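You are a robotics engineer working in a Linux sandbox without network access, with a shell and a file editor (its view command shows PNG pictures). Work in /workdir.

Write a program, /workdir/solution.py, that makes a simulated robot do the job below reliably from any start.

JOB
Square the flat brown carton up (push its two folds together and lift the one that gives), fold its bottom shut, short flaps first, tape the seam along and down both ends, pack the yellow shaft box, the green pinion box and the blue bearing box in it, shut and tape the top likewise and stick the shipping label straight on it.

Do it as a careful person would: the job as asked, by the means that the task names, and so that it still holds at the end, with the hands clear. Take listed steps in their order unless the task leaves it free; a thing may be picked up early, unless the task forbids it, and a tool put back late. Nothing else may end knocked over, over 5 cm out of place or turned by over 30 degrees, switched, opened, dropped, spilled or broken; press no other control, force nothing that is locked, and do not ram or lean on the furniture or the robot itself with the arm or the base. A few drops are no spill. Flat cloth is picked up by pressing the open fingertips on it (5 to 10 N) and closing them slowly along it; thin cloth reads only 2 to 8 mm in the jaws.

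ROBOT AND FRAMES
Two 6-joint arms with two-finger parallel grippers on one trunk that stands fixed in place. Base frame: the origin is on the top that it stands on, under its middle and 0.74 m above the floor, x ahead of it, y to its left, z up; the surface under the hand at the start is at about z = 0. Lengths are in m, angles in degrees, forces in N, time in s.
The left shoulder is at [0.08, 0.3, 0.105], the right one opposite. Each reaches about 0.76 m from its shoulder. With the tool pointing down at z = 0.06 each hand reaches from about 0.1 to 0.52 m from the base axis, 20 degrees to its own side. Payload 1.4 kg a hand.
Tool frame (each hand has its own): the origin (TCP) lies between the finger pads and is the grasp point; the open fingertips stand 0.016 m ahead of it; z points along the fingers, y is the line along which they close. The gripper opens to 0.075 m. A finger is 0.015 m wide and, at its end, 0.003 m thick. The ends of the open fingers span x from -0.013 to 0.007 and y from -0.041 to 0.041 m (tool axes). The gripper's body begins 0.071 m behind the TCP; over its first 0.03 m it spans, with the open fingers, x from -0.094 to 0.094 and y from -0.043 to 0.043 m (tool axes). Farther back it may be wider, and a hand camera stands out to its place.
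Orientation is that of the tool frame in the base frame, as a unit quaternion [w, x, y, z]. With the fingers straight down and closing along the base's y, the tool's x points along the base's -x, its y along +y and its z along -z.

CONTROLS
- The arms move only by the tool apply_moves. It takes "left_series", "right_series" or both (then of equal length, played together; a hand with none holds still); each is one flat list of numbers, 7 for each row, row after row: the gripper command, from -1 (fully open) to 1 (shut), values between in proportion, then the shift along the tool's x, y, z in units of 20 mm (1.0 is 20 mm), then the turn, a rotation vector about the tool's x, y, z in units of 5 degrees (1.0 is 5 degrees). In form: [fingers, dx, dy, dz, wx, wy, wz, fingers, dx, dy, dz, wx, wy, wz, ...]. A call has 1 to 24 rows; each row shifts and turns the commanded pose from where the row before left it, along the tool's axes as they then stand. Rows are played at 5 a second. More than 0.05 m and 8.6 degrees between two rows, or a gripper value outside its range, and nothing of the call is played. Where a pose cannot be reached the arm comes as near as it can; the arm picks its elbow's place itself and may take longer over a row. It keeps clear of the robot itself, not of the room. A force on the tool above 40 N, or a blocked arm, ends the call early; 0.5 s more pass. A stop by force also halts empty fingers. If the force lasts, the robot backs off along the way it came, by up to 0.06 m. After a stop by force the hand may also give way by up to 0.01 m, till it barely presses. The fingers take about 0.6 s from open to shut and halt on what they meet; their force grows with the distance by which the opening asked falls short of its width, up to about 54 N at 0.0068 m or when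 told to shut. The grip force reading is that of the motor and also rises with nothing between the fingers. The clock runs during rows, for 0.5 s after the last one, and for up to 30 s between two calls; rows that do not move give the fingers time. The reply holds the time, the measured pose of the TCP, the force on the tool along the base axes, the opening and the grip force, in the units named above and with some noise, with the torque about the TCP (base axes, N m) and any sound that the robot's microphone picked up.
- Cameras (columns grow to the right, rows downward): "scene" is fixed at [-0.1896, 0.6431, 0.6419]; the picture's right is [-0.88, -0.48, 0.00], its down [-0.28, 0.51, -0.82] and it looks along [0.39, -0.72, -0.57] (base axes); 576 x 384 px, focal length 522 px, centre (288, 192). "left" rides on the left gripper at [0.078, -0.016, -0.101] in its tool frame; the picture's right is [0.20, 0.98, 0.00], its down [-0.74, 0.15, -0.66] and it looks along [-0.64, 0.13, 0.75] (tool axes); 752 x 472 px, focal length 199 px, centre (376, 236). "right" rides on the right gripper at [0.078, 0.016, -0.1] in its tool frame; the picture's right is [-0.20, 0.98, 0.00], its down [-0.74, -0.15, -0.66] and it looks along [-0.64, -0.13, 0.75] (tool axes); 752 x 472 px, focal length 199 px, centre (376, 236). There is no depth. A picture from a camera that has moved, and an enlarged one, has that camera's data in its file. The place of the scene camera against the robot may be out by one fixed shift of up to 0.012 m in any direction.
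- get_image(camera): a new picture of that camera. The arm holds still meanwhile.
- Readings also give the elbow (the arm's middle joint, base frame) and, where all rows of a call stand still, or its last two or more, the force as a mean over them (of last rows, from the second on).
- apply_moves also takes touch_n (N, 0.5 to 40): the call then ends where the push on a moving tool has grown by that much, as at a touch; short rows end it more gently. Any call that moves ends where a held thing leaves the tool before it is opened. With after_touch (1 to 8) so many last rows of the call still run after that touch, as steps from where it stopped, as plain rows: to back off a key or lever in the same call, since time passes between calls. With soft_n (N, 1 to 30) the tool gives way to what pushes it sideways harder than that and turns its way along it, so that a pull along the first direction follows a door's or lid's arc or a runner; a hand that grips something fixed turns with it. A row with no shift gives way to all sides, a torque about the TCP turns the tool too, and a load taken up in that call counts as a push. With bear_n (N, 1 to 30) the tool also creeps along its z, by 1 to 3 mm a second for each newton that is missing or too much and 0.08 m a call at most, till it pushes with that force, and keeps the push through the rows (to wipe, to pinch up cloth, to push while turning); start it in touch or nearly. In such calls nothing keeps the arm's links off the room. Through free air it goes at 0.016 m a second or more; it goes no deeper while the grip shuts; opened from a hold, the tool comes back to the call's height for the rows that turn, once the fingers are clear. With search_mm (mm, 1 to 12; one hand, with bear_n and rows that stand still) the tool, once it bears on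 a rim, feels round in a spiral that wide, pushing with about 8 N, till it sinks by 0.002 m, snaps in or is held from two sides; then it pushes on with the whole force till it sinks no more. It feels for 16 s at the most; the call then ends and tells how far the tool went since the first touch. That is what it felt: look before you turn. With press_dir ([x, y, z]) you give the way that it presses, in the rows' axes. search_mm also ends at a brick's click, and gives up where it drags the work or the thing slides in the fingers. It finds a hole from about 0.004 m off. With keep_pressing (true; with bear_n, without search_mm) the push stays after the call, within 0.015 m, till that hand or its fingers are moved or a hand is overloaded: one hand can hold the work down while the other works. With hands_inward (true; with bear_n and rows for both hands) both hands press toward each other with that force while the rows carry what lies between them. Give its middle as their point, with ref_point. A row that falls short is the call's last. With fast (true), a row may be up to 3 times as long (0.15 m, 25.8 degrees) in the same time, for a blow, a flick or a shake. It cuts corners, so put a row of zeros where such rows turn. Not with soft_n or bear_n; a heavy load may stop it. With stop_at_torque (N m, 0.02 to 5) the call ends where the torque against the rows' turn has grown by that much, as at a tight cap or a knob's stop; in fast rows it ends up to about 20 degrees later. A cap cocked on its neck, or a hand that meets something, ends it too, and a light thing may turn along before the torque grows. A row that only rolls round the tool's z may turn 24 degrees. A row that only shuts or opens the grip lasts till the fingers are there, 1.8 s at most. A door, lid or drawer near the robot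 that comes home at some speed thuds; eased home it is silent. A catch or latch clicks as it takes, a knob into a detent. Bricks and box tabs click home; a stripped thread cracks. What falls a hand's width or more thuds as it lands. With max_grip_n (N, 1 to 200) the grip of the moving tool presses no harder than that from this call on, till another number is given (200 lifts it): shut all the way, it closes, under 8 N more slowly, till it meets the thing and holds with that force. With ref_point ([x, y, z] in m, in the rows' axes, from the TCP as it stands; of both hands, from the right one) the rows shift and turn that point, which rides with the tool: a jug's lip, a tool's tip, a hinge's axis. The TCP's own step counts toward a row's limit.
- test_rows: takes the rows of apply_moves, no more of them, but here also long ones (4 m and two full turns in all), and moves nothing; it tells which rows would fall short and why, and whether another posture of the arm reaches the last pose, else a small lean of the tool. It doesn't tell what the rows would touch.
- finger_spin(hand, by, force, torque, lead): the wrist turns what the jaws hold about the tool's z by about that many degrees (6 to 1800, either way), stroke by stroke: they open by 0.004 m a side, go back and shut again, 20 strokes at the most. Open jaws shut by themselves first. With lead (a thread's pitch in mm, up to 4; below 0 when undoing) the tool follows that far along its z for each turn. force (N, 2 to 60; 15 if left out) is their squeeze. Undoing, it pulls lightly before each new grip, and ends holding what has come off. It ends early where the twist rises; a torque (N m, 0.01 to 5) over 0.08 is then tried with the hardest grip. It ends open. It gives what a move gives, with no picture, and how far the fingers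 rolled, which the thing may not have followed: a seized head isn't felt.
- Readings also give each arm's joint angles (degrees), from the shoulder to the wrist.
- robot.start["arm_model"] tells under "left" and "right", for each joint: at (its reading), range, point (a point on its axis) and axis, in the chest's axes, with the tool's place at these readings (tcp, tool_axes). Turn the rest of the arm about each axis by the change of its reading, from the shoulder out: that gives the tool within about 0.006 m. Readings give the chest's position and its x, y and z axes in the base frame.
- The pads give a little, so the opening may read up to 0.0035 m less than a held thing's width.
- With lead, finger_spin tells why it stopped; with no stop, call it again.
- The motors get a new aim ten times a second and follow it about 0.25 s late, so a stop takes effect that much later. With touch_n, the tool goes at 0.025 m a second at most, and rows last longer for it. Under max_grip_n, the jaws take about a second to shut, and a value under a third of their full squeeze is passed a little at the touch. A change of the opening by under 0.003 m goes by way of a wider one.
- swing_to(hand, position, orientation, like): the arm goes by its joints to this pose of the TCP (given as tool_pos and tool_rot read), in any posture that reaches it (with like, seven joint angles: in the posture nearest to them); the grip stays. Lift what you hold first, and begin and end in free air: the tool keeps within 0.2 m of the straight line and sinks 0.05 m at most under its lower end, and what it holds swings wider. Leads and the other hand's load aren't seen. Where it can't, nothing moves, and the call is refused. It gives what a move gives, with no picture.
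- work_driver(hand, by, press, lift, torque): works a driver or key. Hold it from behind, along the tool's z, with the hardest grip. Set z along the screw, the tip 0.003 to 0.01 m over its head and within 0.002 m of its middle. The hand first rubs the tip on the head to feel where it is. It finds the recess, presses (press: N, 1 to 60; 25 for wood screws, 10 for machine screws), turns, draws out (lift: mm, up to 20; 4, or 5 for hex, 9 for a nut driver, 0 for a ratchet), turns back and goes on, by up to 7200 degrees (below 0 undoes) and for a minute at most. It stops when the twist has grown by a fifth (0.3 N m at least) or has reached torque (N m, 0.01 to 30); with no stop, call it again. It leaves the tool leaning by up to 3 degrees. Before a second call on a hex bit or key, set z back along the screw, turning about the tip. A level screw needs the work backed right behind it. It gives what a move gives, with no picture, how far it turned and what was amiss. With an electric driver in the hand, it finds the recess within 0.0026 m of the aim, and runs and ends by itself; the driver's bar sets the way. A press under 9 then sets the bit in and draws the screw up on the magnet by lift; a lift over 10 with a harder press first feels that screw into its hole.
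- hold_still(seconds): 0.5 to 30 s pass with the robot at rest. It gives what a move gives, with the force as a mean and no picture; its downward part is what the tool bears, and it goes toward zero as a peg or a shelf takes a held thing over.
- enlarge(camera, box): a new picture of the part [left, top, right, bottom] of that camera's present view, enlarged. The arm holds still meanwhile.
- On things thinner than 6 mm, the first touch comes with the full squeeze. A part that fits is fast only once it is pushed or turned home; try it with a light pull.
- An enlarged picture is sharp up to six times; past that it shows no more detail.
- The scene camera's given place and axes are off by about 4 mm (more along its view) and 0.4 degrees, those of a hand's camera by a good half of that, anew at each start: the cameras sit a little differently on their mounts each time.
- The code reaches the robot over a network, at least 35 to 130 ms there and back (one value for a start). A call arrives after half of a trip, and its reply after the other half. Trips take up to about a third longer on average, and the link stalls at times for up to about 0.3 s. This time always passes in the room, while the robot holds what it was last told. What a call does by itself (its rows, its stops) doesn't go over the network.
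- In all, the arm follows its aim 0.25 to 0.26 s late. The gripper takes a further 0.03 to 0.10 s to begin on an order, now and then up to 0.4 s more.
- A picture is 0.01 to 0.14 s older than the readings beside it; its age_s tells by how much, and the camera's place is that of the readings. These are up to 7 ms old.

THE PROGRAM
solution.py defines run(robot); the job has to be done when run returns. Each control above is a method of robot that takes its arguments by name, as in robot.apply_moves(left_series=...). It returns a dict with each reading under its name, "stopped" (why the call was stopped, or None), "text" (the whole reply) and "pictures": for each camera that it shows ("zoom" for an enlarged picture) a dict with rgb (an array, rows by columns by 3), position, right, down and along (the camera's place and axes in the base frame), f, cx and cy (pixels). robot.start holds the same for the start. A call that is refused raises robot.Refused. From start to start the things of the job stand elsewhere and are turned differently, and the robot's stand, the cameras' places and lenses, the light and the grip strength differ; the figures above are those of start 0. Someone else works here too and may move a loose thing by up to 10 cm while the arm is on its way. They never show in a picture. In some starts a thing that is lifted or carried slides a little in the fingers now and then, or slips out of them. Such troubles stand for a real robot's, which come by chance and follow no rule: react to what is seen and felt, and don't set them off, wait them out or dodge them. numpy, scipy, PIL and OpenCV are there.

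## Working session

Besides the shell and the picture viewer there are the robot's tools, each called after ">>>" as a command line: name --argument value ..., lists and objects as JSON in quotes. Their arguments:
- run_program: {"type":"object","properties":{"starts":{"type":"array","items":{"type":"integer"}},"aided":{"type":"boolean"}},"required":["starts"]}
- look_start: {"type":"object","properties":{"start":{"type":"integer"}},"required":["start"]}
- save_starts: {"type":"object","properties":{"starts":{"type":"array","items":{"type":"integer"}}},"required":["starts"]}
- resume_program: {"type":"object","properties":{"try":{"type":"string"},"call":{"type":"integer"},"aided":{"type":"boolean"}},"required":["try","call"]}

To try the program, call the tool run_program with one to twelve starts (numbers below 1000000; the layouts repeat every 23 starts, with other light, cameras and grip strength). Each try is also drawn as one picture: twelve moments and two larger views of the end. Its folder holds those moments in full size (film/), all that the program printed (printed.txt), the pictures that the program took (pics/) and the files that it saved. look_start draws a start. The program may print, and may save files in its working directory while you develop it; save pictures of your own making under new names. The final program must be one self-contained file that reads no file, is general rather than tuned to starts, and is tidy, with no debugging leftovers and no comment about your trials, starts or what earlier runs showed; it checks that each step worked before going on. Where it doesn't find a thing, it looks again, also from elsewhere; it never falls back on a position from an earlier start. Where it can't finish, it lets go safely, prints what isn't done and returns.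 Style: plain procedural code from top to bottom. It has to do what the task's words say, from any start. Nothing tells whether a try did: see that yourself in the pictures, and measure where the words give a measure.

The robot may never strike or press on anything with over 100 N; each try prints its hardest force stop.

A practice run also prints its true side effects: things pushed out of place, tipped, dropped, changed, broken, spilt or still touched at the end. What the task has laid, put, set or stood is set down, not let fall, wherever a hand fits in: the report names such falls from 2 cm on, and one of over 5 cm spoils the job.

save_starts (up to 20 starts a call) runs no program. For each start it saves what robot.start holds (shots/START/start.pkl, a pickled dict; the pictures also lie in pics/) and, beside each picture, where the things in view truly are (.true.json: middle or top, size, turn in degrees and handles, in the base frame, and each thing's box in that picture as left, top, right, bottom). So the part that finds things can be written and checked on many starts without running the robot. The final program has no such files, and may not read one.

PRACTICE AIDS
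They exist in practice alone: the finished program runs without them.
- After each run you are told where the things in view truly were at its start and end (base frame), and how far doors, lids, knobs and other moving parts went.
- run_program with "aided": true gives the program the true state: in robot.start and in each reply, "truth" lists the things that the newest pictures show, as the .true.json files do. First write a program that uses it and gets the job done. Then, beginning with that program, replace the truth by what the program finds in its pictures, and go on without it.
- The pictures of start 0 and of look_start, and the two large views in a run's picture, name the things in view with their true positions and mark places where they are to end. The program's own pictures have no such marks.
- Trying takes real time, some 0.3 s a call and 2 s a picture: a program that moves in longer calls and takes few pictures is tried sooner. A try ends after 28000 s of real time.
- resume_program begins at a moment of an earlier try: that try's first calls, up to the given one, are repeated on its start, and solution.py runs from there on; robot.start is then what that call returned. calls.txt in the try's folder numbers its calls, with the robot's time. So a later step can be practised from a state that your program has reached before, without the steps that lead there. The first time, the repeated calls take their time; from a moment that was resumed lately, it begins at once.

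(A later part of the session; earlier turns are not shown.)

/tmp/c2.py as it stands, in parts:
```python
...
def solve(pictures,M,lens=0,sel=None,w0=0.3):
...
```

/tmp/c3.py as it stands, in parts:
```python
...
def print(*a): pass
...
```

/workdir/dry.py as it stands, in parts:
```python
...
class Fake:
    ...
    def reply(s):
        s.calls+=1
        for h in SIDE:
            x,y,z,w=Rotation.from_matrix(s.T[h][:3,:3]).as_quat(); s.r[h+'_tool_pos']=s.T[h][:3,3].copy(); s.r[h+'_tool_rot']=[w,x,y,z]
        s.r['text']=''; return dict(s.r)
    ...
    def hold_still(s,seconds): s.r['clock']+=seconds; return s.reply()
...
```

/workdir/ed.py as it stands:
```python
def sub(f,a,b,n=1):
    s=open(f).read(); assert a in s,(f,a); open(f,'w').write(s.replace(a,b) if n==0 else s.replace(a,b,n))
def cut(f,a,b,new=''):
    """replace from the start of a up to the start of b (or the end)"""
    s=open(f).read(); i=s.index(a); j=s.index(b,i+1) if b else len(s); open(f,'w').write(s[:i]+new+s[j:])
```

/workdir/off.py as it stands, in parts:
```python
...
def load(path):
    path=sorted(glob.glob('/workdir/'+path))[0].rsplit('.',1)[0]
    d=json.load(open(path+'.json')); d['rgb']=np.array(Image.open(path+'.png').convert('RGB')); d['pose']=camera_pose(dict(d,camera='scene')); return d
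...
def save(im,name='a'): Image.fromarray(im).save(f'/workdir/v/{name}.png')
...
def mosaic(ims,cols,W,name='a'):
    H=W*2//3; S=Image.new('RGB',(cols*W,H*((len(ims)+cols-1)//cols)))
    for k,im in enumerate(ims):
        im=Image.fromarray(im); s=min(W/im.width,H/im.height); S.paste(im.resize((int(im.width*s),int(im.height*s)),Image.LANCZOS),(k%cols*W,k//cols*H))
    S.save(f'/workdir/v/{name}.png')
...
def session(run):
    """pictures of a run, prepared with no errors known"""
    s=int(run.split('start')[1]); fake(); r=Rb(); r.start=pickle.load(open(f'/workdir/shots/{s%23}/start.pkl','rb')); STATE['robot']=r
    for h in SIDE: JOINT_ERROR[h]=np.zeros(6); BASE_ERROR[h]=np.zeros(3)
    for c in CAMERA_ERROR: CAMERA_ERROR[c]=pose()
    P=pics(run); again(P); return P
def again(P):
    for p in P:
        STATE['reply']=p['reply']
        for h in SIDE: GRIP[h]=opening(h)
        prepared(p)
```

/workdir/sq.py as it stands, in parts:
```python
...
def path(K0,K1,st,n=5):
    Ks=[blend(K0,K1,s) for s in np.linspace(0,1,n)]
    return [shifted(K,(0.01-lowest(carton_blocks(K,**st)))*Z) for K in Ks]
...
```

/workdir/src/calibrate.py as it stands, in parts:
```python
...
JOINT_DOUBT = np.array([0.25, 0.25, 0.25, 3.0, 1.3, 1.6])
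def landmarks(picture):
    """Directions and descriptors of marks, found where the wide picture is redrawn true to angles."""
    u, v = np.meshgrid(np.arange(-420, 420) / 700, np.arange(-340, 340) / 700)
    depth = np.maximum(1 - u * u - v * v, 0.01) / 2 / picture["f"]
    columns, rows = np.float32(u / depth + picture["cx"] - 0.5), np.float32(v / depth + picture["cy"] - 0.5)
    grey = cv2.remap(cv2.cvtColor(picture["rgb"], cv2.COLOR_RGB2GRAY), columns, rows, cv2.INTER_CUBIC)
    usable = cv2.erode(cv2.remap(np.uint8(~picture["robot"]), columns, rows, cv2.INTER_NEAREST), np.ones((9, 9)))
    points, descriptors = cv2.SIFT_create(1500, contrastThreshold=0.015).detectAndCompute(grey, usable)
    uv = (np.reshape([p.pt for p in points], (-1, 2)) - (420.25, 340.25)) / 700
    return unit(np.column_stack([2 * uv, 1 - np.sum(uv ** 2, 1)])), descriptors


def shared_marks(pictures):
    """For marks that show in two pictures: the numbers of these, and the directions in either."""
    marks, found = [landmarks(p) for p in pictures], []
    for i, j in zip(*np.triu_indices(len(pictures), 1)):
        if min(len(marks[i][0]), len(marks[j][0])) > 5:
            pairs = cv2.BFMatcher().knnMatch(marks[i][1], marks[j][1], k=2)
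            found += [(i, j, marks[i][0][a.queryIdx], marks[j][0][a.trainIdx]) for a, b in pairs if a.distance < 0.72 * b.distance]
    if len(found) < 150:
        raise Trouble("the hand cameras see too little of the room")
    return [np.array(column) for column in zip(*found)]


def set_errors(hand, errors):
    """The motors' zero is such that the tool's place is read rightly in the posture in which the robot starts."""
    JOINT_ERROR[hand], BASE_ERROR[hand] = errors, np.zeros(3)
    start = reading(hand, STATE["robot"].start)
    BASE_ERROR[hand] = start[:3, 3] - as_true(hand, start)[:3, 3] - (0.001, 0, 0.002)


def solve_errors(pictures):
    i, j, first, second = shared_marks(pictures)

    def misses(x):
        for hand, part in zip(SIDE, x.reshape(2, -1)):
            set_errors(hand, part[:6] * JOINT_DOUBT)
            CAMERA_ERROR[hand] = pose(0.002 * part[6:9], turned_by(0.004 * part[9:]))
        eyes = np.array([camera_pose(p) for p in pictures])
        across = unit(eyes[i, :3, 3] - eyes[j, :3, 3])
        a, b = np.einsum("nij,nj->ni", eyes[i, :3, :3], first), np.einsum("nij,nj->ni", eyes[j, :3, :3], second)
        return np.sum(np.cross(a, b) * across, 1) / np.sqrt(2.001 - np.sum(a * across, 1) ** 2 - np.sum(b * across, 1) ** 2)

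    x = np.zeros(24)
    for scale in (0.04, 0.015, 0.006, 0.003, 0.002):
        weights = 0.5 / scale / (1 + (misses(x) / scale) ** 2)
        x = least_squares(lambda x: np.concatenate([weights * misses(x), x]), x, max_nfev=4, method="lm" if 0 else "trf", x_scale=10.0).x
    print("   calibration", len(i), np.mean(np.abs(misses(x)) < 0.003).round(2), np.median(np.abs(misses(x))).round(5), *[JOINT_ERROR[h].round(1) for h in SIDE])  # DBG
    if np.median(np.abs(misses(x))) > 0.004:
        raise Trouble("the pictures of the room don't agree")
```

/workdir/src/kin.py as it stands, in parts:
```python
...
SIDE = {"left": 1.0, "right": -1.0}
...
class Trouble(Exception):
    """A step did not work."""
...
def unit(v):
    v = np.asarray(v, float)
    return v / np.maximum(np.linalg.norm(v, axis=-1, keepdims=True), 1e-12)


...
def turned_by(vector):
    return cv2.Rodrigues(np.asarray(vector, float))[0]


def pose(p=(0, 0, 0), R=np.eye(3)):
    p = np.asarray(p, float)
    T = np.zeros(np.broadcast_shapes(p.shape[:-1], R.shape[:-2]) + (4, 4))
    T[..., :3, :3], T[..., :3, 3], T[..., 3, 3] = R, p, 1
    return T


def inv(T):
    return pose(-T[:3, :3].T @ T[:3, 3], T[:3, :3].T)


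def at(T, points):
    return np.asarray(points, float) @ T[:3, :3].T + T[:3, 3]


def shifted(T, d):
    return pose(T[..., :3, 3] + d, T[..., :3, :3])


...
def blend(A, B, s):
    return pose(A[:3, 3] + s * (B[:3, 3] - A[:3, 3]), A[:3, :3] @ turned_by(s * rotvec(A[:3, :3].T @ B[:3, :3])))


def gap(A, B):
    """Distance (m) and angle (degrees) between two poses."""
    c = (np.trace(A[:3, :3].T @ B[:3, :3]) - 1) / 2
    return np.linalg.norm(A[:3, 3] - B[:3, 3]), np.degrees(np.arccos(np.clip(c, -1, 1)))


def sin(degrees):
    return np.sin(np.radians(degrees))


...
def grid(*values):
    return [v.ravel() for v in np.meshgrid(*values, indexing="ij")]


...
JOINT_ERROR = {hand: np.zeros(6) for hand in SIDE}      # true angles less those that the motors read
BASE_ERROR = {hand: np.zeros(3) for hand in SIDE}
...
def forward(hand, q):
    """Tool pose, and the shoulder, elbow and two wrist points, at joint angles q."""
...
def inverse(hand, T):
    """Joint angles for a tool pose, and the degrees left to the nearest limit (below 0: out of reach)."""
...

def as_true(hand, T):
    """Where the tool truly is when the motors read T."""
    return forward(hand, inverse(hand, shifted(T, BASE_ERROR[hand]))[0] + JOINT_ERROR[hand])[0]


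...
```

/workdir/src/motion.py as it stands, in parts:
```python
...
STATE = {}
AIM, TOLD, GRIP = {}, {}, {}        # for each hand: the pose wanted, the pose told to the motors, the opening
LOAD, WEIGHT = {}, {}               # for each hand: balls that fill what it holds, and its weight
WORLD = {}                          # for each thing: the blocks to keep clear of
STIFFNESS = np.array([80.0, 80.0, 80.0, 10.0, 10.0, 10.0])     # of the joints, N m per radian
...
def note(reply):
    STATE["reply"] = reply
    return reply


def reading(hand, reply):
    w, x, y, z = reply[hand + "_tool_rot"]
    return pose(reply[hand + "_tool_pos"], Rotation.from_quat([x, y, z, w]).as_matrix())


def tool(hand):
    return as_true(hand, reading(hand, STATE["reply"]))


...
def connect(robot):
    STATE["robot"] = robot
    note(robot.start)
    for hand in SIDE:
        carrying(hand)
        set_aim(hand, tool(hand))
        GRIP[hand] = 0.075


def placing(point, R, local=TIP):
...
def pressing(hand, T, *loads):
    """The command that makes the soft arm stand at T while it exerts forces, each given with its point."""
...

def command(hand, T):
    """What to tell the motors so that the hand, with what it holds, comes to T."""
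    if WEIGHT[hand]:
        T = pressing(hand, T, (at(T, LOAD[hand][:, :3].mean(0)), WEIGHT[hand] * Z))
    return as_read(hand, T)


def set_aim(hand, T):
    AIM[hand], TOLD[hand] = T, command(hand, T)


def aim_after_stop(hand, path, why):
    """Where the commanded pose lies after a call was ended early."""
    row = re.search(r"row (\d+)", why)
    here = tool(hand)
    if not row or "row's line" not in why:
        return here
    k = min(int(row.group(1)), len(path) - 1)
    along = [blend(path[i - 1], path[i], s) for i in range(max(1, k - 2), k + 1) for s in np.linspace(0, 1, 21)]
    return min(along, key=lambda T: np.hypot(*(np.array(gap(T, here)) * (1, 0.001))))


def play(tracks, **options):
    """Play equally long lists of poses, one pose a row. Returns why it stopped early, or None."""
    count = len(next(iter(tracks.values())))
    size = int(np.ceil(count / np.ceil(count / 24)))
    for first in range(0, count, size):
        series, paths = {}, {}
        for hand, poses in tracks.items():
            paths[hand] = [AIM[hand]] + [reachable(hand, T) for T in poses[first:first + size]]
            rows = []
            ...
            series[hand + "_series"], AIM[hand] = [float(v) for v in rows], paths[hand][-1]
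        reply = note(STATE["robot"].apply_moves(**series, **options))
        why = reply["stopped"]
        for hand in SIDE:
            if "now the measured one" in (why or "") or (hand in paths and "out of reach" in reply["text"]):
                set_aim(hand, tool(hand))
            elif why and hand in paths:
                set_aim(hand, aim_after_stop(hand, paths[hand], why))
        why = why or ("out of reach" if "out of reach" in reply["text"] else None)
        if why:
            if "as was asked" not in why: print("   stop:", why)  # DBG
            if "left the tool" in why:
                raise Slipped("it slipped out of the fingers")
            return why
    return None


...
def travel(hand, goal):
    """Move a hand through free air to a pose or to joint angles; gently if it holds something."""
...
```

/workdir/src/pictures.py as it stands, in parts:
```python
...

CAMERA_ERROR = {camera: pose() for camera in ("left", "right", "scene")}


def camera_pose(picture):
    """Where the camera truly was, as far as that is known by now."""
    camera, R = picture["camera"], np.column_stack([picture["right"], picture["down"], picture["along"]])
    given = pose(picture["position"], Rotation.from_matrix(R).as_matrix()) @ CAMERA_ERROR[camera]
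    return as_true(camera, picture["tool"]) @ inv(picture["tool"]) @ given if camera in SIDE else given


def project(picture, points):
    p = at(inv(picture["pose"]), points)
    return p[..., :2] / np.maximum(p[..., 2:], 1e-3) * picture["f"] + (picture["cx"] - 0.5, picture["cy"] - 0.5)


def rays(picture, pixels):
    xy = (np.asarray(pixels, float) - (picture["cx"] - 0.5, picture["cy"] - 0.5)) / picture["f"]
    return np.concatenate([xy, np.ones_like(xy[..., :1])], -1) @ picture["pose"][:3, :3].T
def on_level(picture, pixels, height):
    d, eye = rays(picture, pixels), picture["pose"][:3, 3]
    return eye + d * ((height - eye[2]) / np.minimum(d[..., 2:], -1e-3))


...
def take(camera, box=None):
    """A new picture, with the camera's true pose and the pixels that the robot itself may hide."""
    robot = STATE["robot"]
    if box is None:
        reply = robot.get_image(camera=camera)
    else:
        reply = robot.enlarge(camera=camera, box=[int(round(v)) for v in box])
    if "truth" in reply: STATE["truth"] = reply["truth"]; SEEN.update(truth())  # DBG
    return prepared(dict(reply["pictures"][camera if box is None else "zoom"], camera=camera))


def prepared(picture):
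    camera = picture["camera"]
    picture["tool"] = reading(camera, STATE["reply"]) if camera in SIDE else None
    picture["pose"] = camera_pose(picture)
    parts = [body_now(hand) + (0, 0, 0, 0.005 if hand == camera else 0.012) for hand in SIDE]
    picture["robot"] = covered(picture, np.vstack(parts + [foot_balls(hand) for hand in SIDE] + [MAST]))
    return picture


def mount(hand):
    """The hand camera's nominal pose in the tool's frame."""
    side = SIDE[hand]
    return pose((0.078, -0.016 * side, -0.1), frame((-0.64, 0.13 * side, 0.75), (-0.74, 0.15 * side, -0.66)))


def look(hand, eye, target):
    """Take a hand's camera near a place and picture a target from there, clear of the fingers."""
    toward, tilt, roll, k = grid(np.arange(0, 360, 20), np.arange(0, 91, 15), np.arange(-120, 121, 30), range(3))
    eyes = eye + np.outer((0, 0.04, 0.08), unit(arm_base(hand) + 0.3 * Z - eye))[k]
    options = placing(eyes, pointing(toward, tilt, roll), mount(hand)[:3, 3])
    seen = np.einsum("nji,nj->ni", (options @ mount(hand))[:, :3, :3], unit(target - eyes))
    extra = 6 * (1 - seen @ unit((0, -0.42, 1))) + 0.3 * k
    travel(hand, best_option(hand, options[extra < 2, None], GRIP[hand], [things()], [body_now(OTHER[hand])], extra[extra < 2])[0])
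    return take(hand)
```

```bash
cd /workdir && python3 - <<'E'
exec(open('/workdir/ed.py').read())
cut('src/kin.py','def as_true',None,'''def sag(q):
    """The degrees by which the wrist gives under the gripper's weight."""
    return np.array([0, 0, 0, sin(np.sum(q[1:4])), 0, 0])


def as_true(hand, T):
    """Where the tool truly is when the motors read T."""
    q = inverse(hand, shifted(T, BASE_ERROR[hand]))[0] + JOINT_ERROR[hand]
    return forward(hand, q + sag(q + sag(q)))[0]


def as_read(hand, T):
    q = inverse(hand, T)[0]
    return shifted(forward(hand, q - sag(q) - JOINT_ERROR[hand])[0], -BASE_ERROR[hand])
''')
f='src/calibrate.py'
cut(f,'def shared_marks',None,'''def shared_marks(pictures):
    """For marks that show in two pictures: the numbers of these, and the directions in either."""
    marks, found = [landmarks(p) for p in pictures], []
    for i, j in zip(*np.triu_indices(len(pictures), 1)):
        if min(len(marks[i][0]), len(marks[j][0])) > 20:
            unlike = 1 - marks[i][1] @ marks[j][1].T
            partner, (best, second) = unlike.argmin(1), np.partition(unlike, 1, axis=1)[:, :2].T
            sure = np.flatnonzero((best < np.minimum(0.05, 0.55 * second)) & (unlike.argmin(0)[partner] == range(len(partner))))
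            found += [(i, j, marks[i][0][k], marks[j][0][partner[k]]) for k in sure if len(sure) >= 20]
    if len(found) < 300:
        raise Trouble("the hand cameras see too little of the room")
    return [np.array(column) for column in zip(*found)]


def set_errors(hand, errors):
    """The motors' zero is such that the tool's place is read rightly in the posture in which the robot starts."""
    JOINT_ERROR[hand], BASE_ERROR[hand] = errors, np.zeros(3)
    BASE_ERROR[hand] = HOME[hand][:3, 3] - as_true(hand, HOME[hand])[:3, 3]
    AIM[hand] = as_true(hand, TOLD[hand])


def solve_errors(pictures):
    """Find the errors with which the two rays to each mark meet."""
    i, j, first, second = shared_marks(pictures)

    def misses(x):
        for hand, part in zip(SIDE, x.reshape(2, -1)):
            set_errors(hand, part[:6] * JOINT_DOUBT)
            CAMERA_ERROR[hand] = pose(0.002 * part[6:9], turned_by(0.004 * part[9:]))
        eyes = np.array([camera_pose(p) for p in pictures])
        across = unit(eyes[i, :3, 3] - eyes[j, :3, 3])
        a, b = np.einsum("nij,nj->ni", eyes[i, :3, :3], first), np.einsum("nij,nj->ni", eyes[j, :3, :3], second)
        return np.sum(np.cross(a, b) * across, 1) / np.sqrt(2.001 - np.sum(a * across, 1) ** 2 - np.sum(b * across, 1) ** 2)

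    x = np.zeros(24)
    for scale in (0.04, 0.025, 0.015, 0.008, 0.004, 0.003, 0.002, 0.002):
        now = misses(x)
        weights = 0.3 / scale / (1 + (now / scale) ** 2)
        slopes = np.array([(misses(x + 0.01 * e) - now) * 100 * weights for e in np.eye(24)])
        x = x - np.linalg.solve(slopes @ slopes.T + np.eye(24), slopes @ (weights * now) + x)
    print("   calibration", len(i), np.mean(np.abs(misses(x)) < 0.003).round(2), *[JOINT_ERROR[h].round(1) for h in SIDE])  # DBG
    if np.mean(np.abs(misses(x)) < 0.003) < 0.35:
        raise Trouble("the pictures of the room don't agree")


def look_round():
    """Picture the room and the table from high postures of both arms, and learn the arms' errors from that."""
    postures = [(10, -20, 85, 85, 0, 0), (-35, -20, 85, 85, 0, 0), (-35, -20, 80, 60, 0, 0), (-20, -20, 80, 65, 0, -80),
                (25, -20, 80, 65, 0, -80), (10, -20, 85, 80, 40, 0), (10, -20, 85, 80, -40, 0), (25, -20, 80, 65, 0, 80),
                (65, -20, 80, 65, 0, 80), (55, -20, 85, 85, 0, 0)]
    pictures = []
    for hand, side in SIDE.items():
        for q in postures:
            travel(hand, np.multiply(q, (side, 1, 1, 1, side, side)))
            pictures.append(take(hand))
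    solve_errors(pictures)
    return [dict(p, pose=camera_pose(p)) for p in pictures]
''')
sub(f,"1 - np.sum(uv ** 2, 1)])), descriptors","1 - np.sum(uv ** 2, 1)])), np.float32(unit(np.sqrt(descriptors))) if points else None")
f='src/pictures.py'
cut(f,'CAMERA_ERROR =','def project','''CAMERA_ERROR = {camera: pose() for camera in ("left", "right", "scene")}


def given_pose(picture):
    R = np.column_stack([picture["right"], picture["down"], picture["along"]])
    return pose(picture["position"], Rotation.from_matrix(R).as_matrix())


def camera_pose(picture):
    """Where the camera truly was, as far as that is known by now."""
    camera, T = picture["camera"], given_pose(picture)
    if camera in SIDE:
        T = as_true(camera, T @ inv(EYE[camera])) @ EYE[camera]
    return T @ CAMERA_ERROR[camera]


''')
sub(f,'''    picture["tool"] = reading(camera, STATE["reply"]) if camera in SIDE else None
''','')
sub(f,'''    robot = STATE["robot"]
''','''    robot = STATE["robot"]
    if camera in SIDE and not STATE["still"]:
        pause(0.5)
''')
cut(f,'def mount','def look')
sub(f,'mount(hand)','EYE[hand]',0)
f='src/motion.py'
sub(f,'''    STATE["reply"] = reply
    return reply
''','''    STATE["reply"], STATE["still"] = reply, False
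    return reply


def pause(seconds):
    note(STATE["robot"].hold_still(seconds=seconds))
    STATE["still"] = True
''')
sub(f,'WORLD = {} ','HOME, EYE = {}, {}                  # for each hand: its pose as read at the start, and its camera\'s pose on it\nWORLD = {} ')
sub(f,'''        GRIP[hand] = 0.075
''','''        GRIP[hand], HOME[hand] = 0.075, reading(hand, robot.start)
        if hand not in robot.start["pictures"]: continue  # DBG
        EYE[hand] = inv(HOME[hand]) @ given_pose(robot.start["pictures"][hand])
''')
cut(f,'def aim_after_stop','def play','''def aim_after_stop(hand, path, why):
    """Where the hand is now told to be, after a call was ended early."""
    row, here = re.search(r"row (\\d+)", why), tool(hand)
    k = min(int(row.group(1)) if row else len(path), len(path) - 1)
    along = [blend(path[i - 1], path[i], s) for i in range(max(1, k - 2), k + 1) for s in np.linspace(0, 1, 21)]
    nearest = min(along, key=lambda T: np.hypot(*(np.array(gap(T, here)) * (1, 0.001))))
    if "row's line" in why:
        return nearest
    # Told to stay where it was, a loaded hand has sunk since then, unless it rests on something.
    sunk = [blend(here, with_load(hand, here), s) for s in np.linspace(0, 1, 11)]
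    return with_load(hand, min(sunk, key=lambda T: min(gap(T, U)[0] for U in along[::4])), -1)


''')
cut(f,'def command','def set_aim','''def with_load(hand, T, sign=1):
    """The command that makes up for the weight of what the hand holds (or, with -1, the outcome of a command)."""
    return pressing(hand, T, (at(T, LOAD[hand][:, :3].mean(0)), sign * WEIGHT[hand] * Z)) if WEIGHT[hand] else T


def command(hand, T):
    return as_read(hand, with_load(hand, T))


''')
cut(f,'''        for hand in SIDE:
            if "now the measured''','''        why = why or''','''        for hand in SIDE:
            if hand in paths and "out of reach" in reply["text"]:
                set_aim(hand, tool(hand))
            elif why and (hand in paths or "now the measured one" in why):
                set_aim(hand, aim_after_stop(hand, paths.get(hand, [AIM[hand]] * 2), why))
''')
for f in ('src/carton.py','src/steps.py'):
    import re; s=open(f).read(); open(f,'w').write(re.sub(r'note\(STATE\["robot"\].hold_still\(seconds=(\w+)\)\)',r'pause(\1)',s))
sub('off.py',"STATE['robot']=r\n","connect(r)\n")
sub('off.py',"r.start=pickle.load(open(f'/workdir/shots/{s%23}/start.pkl','rb'))","f=glob.glob(f'/workdir/runs/{run}/start.pkl'); r.start=pickle.load(open(f[0] if f else f'/workdir/shots/{s}/start.pkl','rb'))")
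E
cat > /tmp/c4.py <<'E'
exec(open('/workdir/off.py').read())
out={}
for s in (5,7,11,12,14,0,2,4,13,19):
    P=session(f'058_start{s}'); solve_errors(P[:20]); out[s]=pickle.loads(pickle.dumps({k:globals()[k] for k in ('JOINT_ERROR','BASE_ERROR','CAMERA_ERROR')}))
pickle.dump(out,open('cal058.pkl','wb'))
E
time python3 /tmp/c4.py
cat >> off.py <<'E'
def ready(s):
    P=session(f'058_start{s}')
    for k,v in pickle.load(open('/workdir/cal058.pkl','rb'))[s].items(): globals()[k].update(v)
    again(P); T={}
    for p in P: T.update(p['truth'])
    return P,T
E
cat > /tmp/c5.py <<'E'
exec(open('/workdir/off.py').read())
from scipy.ndimage import map_coordinates
def samp(p,pts):
    uv=project(p,pts); H,W=p['rgb'].shape[:2]; ok=(uv[:,0]>2)&(uv[:,0]<W-3)&(uv[:,1]>2)&(uv[:,1]<H-3)&(at(inv(p['pose']),pts)[:,2]>0.02); uv=uv[ok].round().astype(int); uv=uv[~p['robot'][uv[:,1],uv[:,0]]]
    return p['rgb'][uv[:,1],uv[:,0]].astype(float)
for s in (5,4,13,12):
    P,T=ready(s)
    x,y=grid(np.arange(0,0.33,0.01),np.arange(-0.4,0.7,0.01)*(1 if s!=12 else -1)); tab=np.column_stack([x,y,0*x])
    for k in (0,1,3,8,9,11,13,14,20,21,22):
        p=P[k]; c=samp(p,tab); c=c[(c.max(1)-c.min(1))<0.25*c.max(1)]
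        K=p['carton']['K']; x,y=grid(np.arange(-.19,.19,.01),np.arange(-.12,.12,.01)); d=samp(p,at(K,np.column_stack([x,0*x,y])))
        if len(c)>20 and len(d)>20: g=np.median(c,0); b=np.median(d,0); print(s,k,p['camera'],g,(g/g[1]).round(2),b,(b/g).round(2))
E
python3 /tmp/c5.py
```

```text
   calibration 4868 0.74 [-0.1 -0.1 -0.   5.2 -0.7 -1.1] [-0.   0.   0.   1.6 -0.  -2.2]
   calibration 4682 0.72 [ 0.2  0.   0.   0.4 -0.7  1.2] [-0.1  0.   0.  -2.1  1.6  1.3]
   calibration 4595 0.79 [ 0.   0.1  0.  -0.3 -0.9  1.8] [-0.1  0.1  0.   1.7  1.1  0.4]
   calibration 4009 0.6 [ 0.1  0.2  0.1  1.5 -1.   1.6] [ 0.1  0.1  0.  -3.3 -1.5  1.5]
   calibration 3385 0.72 [ 0.   0.1  0.1  2.7  0.2 -0.4] [-0.   0.1  0.   2.5  1.8  2.9]
   calibration 2138 0.66 [ 0.1  0.   0.  -4.2 -0.3  3.6] [ 0.2  0.1  0.  -1.7 -1.3  2.7]
   calibration 3725 0.7 [-0.  -0.2 -0.  -0.8 -1.1 -0.3] [-0.1  0.1 -0.  -3.6 -1.   0.4]
   calibration 3959 0.75 [-0.1 -0.   0.   1.8 -1.7 -1. ] [ 0.1  0.1  0.1  2.9 -0.9  0.3]
   calibration 4147 0.75 [-0.2 -0.   0.   2.3  1.1  1.3] [ 0.2 -0.1 -0.   2.8 -1.3  1.3]
   calibration 3463 0.73 [ 0.1  0.   0.   2.6 -0.7  0.7] [-0.1  0.1  0.   0.3  0.5 -0.5]
5 0 left [111. 106. 103.] [1.05 1.   0.97] [164.5 128.   85. ] [1.48 1.21 0.83]
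5 1 left [151. 147. 143.] [1.03 1.   0.97] [155. 120.  80.] [1.03 0.82 0.56]
5 3 left [142. 138. 135.] [1.03 1.   0.98] [171. 133.  89.] [1.2  0.96 0.66]
5 8 left [110. 106. 103.] [1.04 1.   0.97] [145. 111.  73.] [1.32 1.05 0.71]
5 9 left [107. 103. 100.] [1.04 1.   0.97] [158. 121.  80.] [1.48 1.17 0.8 ]
5 11 right [131. 127. 123.] [1.03 1.   0.97] [145. 112.  74.] [1.11 0.88 0.6 ]
5 13 right [127. 123. 118.] [1.03 1.   0.96] [150. 116.  77.] [1.18 0.94 0.65]
5 14 right [168. 164. 160.] [1.02 1.   0.98] [163. 126.  84.] [0.97 0.77 0.52]
5 20 scene [149. 147. 141.] [1.01 1.   0.96] [180. 142.  95.] [1.21 0.97 0.67]
5 21 scene [150. 148. 142.] [1.01 1.   0.96] [179. 142.  95.] [1.19 0.96 0.67]
5 22 scene [138. 136. 131.] [1.01 1.   0.96] [180. 143.  95.] [1.3  1.05 0.73]
4 0 left [181. 173. 161.] [1.05 1.   0.93] [193. 149.  96.] [1.07 0.86 0.6 ]
4 1 left [170. 164. 155.] [1.04 1.   0.95] [189. 146.  95.] [1.11 0.89 0.61]
4 3 left [188.  180.5 170. ] [1.04 1.   0.94] [200. 155. 101.] [1.06 0.86 0.59]
4 8 left [175. 168. 158.] [1.04 1.   0.94] [202. 157. 101.] [1.15 0.93 0.64]
4 9 left [162. 154. 143.] [1.05 1.   0.93] [186. 144.  92.] [1.15 0.94 0.64]
4 11 right [187. 182. 170.] [1.03 1.   0.93] [199. 158. 102.] [1.06 0.87 0.6 ]
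4 13 right [186. 183. 171.] [1.02 1.   0.93] [209. 166. 107.] [1.12 0.91 0.63]
4 14 right [194. 191. 180.] [1.02 1.   0.94] [209. 166. 108.] [1.08 0.87 0.6 ]
4 20 scene [163. 142. 127.] [1.15 1.   0.89] [182. 129.  78.] [1.12 0.91 0.61]
4 21 scene [164. 143. 128.] [1.15 1.   0.9 ] [182. 129.  78.] [1.11 0.9  0.61]
4 22 scene [160. 139. 124.] [1.15 1.   0.89] [184. 130.  79.] [1.15 0.94 0.64]
13 0 left [118. 118. 119.] [1.   1.   1.01] [157. 124.  88.] [1.33 1.05 0.74]
13 1 left [173. 174. 178.] [0.99 1.   1.02] [179. 143. 102.] [1.03 0.82 0.57]
13 3 left [149. 150. 154.] [0.99 1.   1.03] [170.  135.5  97. ] [1.14 0.9  0.63]
13 8 left [121. 121. 124.] [1.   1.   1.02] [151. 119.  85.] [1.25 0.98 0.69]
13 11 right [113. 115. 116.] [0.98 1.   1.01] [127. 102.  72.] [1.12 0.89 0.62]
13 13 right [117. 120. 123.] [0.98 1.   1.02] [134. 108.  76.] [1.15 0.9  0.62]
13 14 right [132. 136. 139.] [0.97 1.   1.02] [139. 113.  79.] [1.05 0.83 0.57]
13 20 scene [113. 113. 114.] [1.   1.   1.01] [128. 100.  70.] [1.13 0.88 0.61]
13 21 scene [116. 116. 118.] [1.   1.   1.02] [128. 100.  70.] [1.1  0.86 0.59]
13 22 scene [97. 96. 97.] [1.01 1.   1.01] [131. 102.  71.] [1.35 1.06 0.73]
12 1 left [139. 142. 146.] [0.98 1.   1.03] [162.  132.5  95. ] [1.17 0.93 0.65]
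12 3 left [166. 170. 175.] [0.98 1.   1.03] [177. 145. 105.] [1.07 0.85 0.6 ]
12 11 right [166. 169. 174.] [0.98 1.   1.03] [170. 139. 100.] [1.02 0.82 0.57]
12 13 right [173. 175. 180.] [0.99 1.   1.03] [178. 146. 105.] [1.03 0.83 0.58]
12 14 right [160.  161.5 164.5] [0.99 1.   1.02] [183. 150. 108.] [1.14 0.93 0.66]
12 20 scene [154. 158. 165.] [0.97 1.   1.04] [161. 132.  95.] [1.05 0.84 0.58]
12 21 scene [147. 151. 157.] [0.97 1.   1.04] [156. 128.  92.] [1.06 0.85 0.59]
12 22 scene [144. 148. 155.] [0.97 1.   1.05] [154. 124.  90.] [1.07 0.84 0.58]
real	0m55.404s
user	1m3.994s
sys	0m6.821s
```

```bash
cd /workdir && cat > /tmp/c6.py <<'E'
exec(open('/workdir/off.py').read())
def wb(ps):
    c=[]
    for p in ps:
        H,W=p['rgb'].shape[:2]; uv=np.stack(np.meshgrid(np.arange(0,W,4),np.arange(0,H,4)),-1); g=on_level(p,uv,0); rgb=p['rgb'][::4,::4].astype(float)+1
        ok=(np.abs(g[...,0]-0.17)<0.17)&(np.abs(g[...,1])<0.38)&~p['robot'][::4,::4]&(rgb.min(-1)>0.68*rgb.max(-1))&(rgb.min(-1)>60)
        c.append(rgb[ok]/rgb[ok][:,1:2])
    return np.median(np.vstack(c),0)
ims=[]
for s in (4,13,12):
    P,T=ready(s); acc=np.zeros((600,520,3)); n=np.zeros((600,520))
    for cam_,ks in (('left',(0,1,3,8,9)),('right',(11,13,18,19)),('scene',(21,22,23))):
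        w=wb([p for p in P if p['camera']==cam_])
        for k in ks:
            p=P[k]; rgb=(cv2.GaussianBlur(p['rgb'].astype(np.float32),(0,0),0.8)+1)/w; H,W=rgb.shape[:2]
            g=on_level(p,np.stack(np.meshgrid(np.arange(W),np.arange(H)),-1),0); ok=(np.hypot(g[...,0]-0.2,g[...,1]/2)<0.45)&(rgb.max(-1)>45)
            c=rgb[ok]; u=np.log(c[:,0]/c[:,1]); v=np.log(c[:,2]/c[:,1]); i=np.clip((0.9-v)*200,0,599).astype(int); j=np.clip((u+1.3)*200,0,519).astype(int)
            np.add.at(acc,(i,j),c); np.add.at(n,(i,j),1)
    im=(acc/np.maximum(n,1)[...,None]); im=im/np.maximum(im.max(-1,keepdims=True),1)*np.clip(np.log1p(n)/5,0,1)[...,None]*255
    for a in np.arange(-2,1.5,0.5): im[int((0.9-a)*200)%600,::4]=200; im[::4,int((a+1.3)*200)%520 if a>-1.3 else 0]=200
    ims.append(im.astype(np.uint8))
save(np.hstack(ims))
E
python3 /tmp/c6.py
```

```text
(no output)
```

View /workdir/v/a.png

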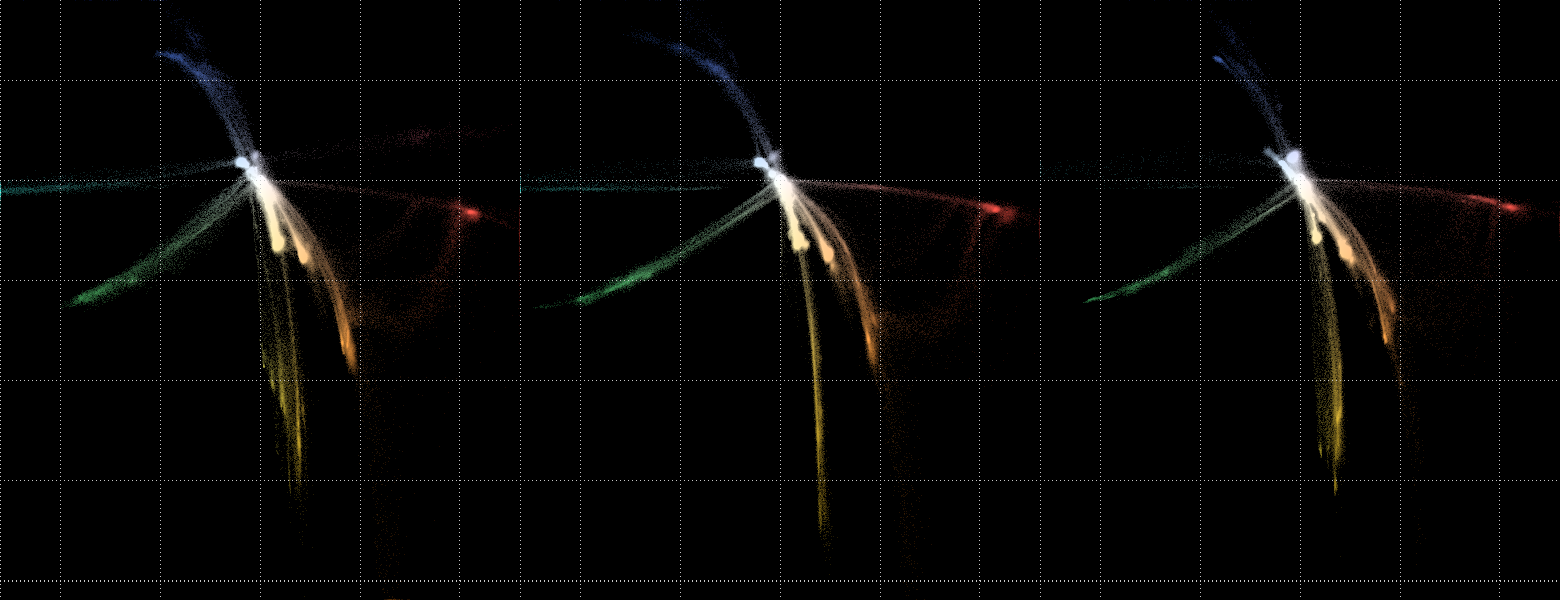

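```bash
cd /workdir && cat > /tmp/c7.py <<'E'
exec(open('/workdir/off.py').read())
ims=[]
for s,k,n in ((5,13,'green pinion box'),(5,13,'yellow shaft box'),(4,11,'blue bearing box'),(4,13,'green pinion box'),(12,1,'yellow shaft box'),(12,21,'blue bearing box'),(12,21,'green pinion box'),(4,21,'yellow shaft box'),(5,0,'red tape gun'),(4,9,'red tape gun'),(2,23,'red tape gun'),(4,9,'shipping label')):
    P,T=ready(s); p=P[k]; c=np.array(T[n]['centre']); u,v=project(p,c); w=max(T[n]['size'])*0.9*p['f']/at(inv(p['pose']),c)[2]+15
    ims.append(cv2.getRectSubPix(p['rgb'],(int(2*w),int(4*w/3)),(u,v)))
mosaic(ims,4,360)
E
python3 /tmp/c7.py
```

```text
(no output)
```

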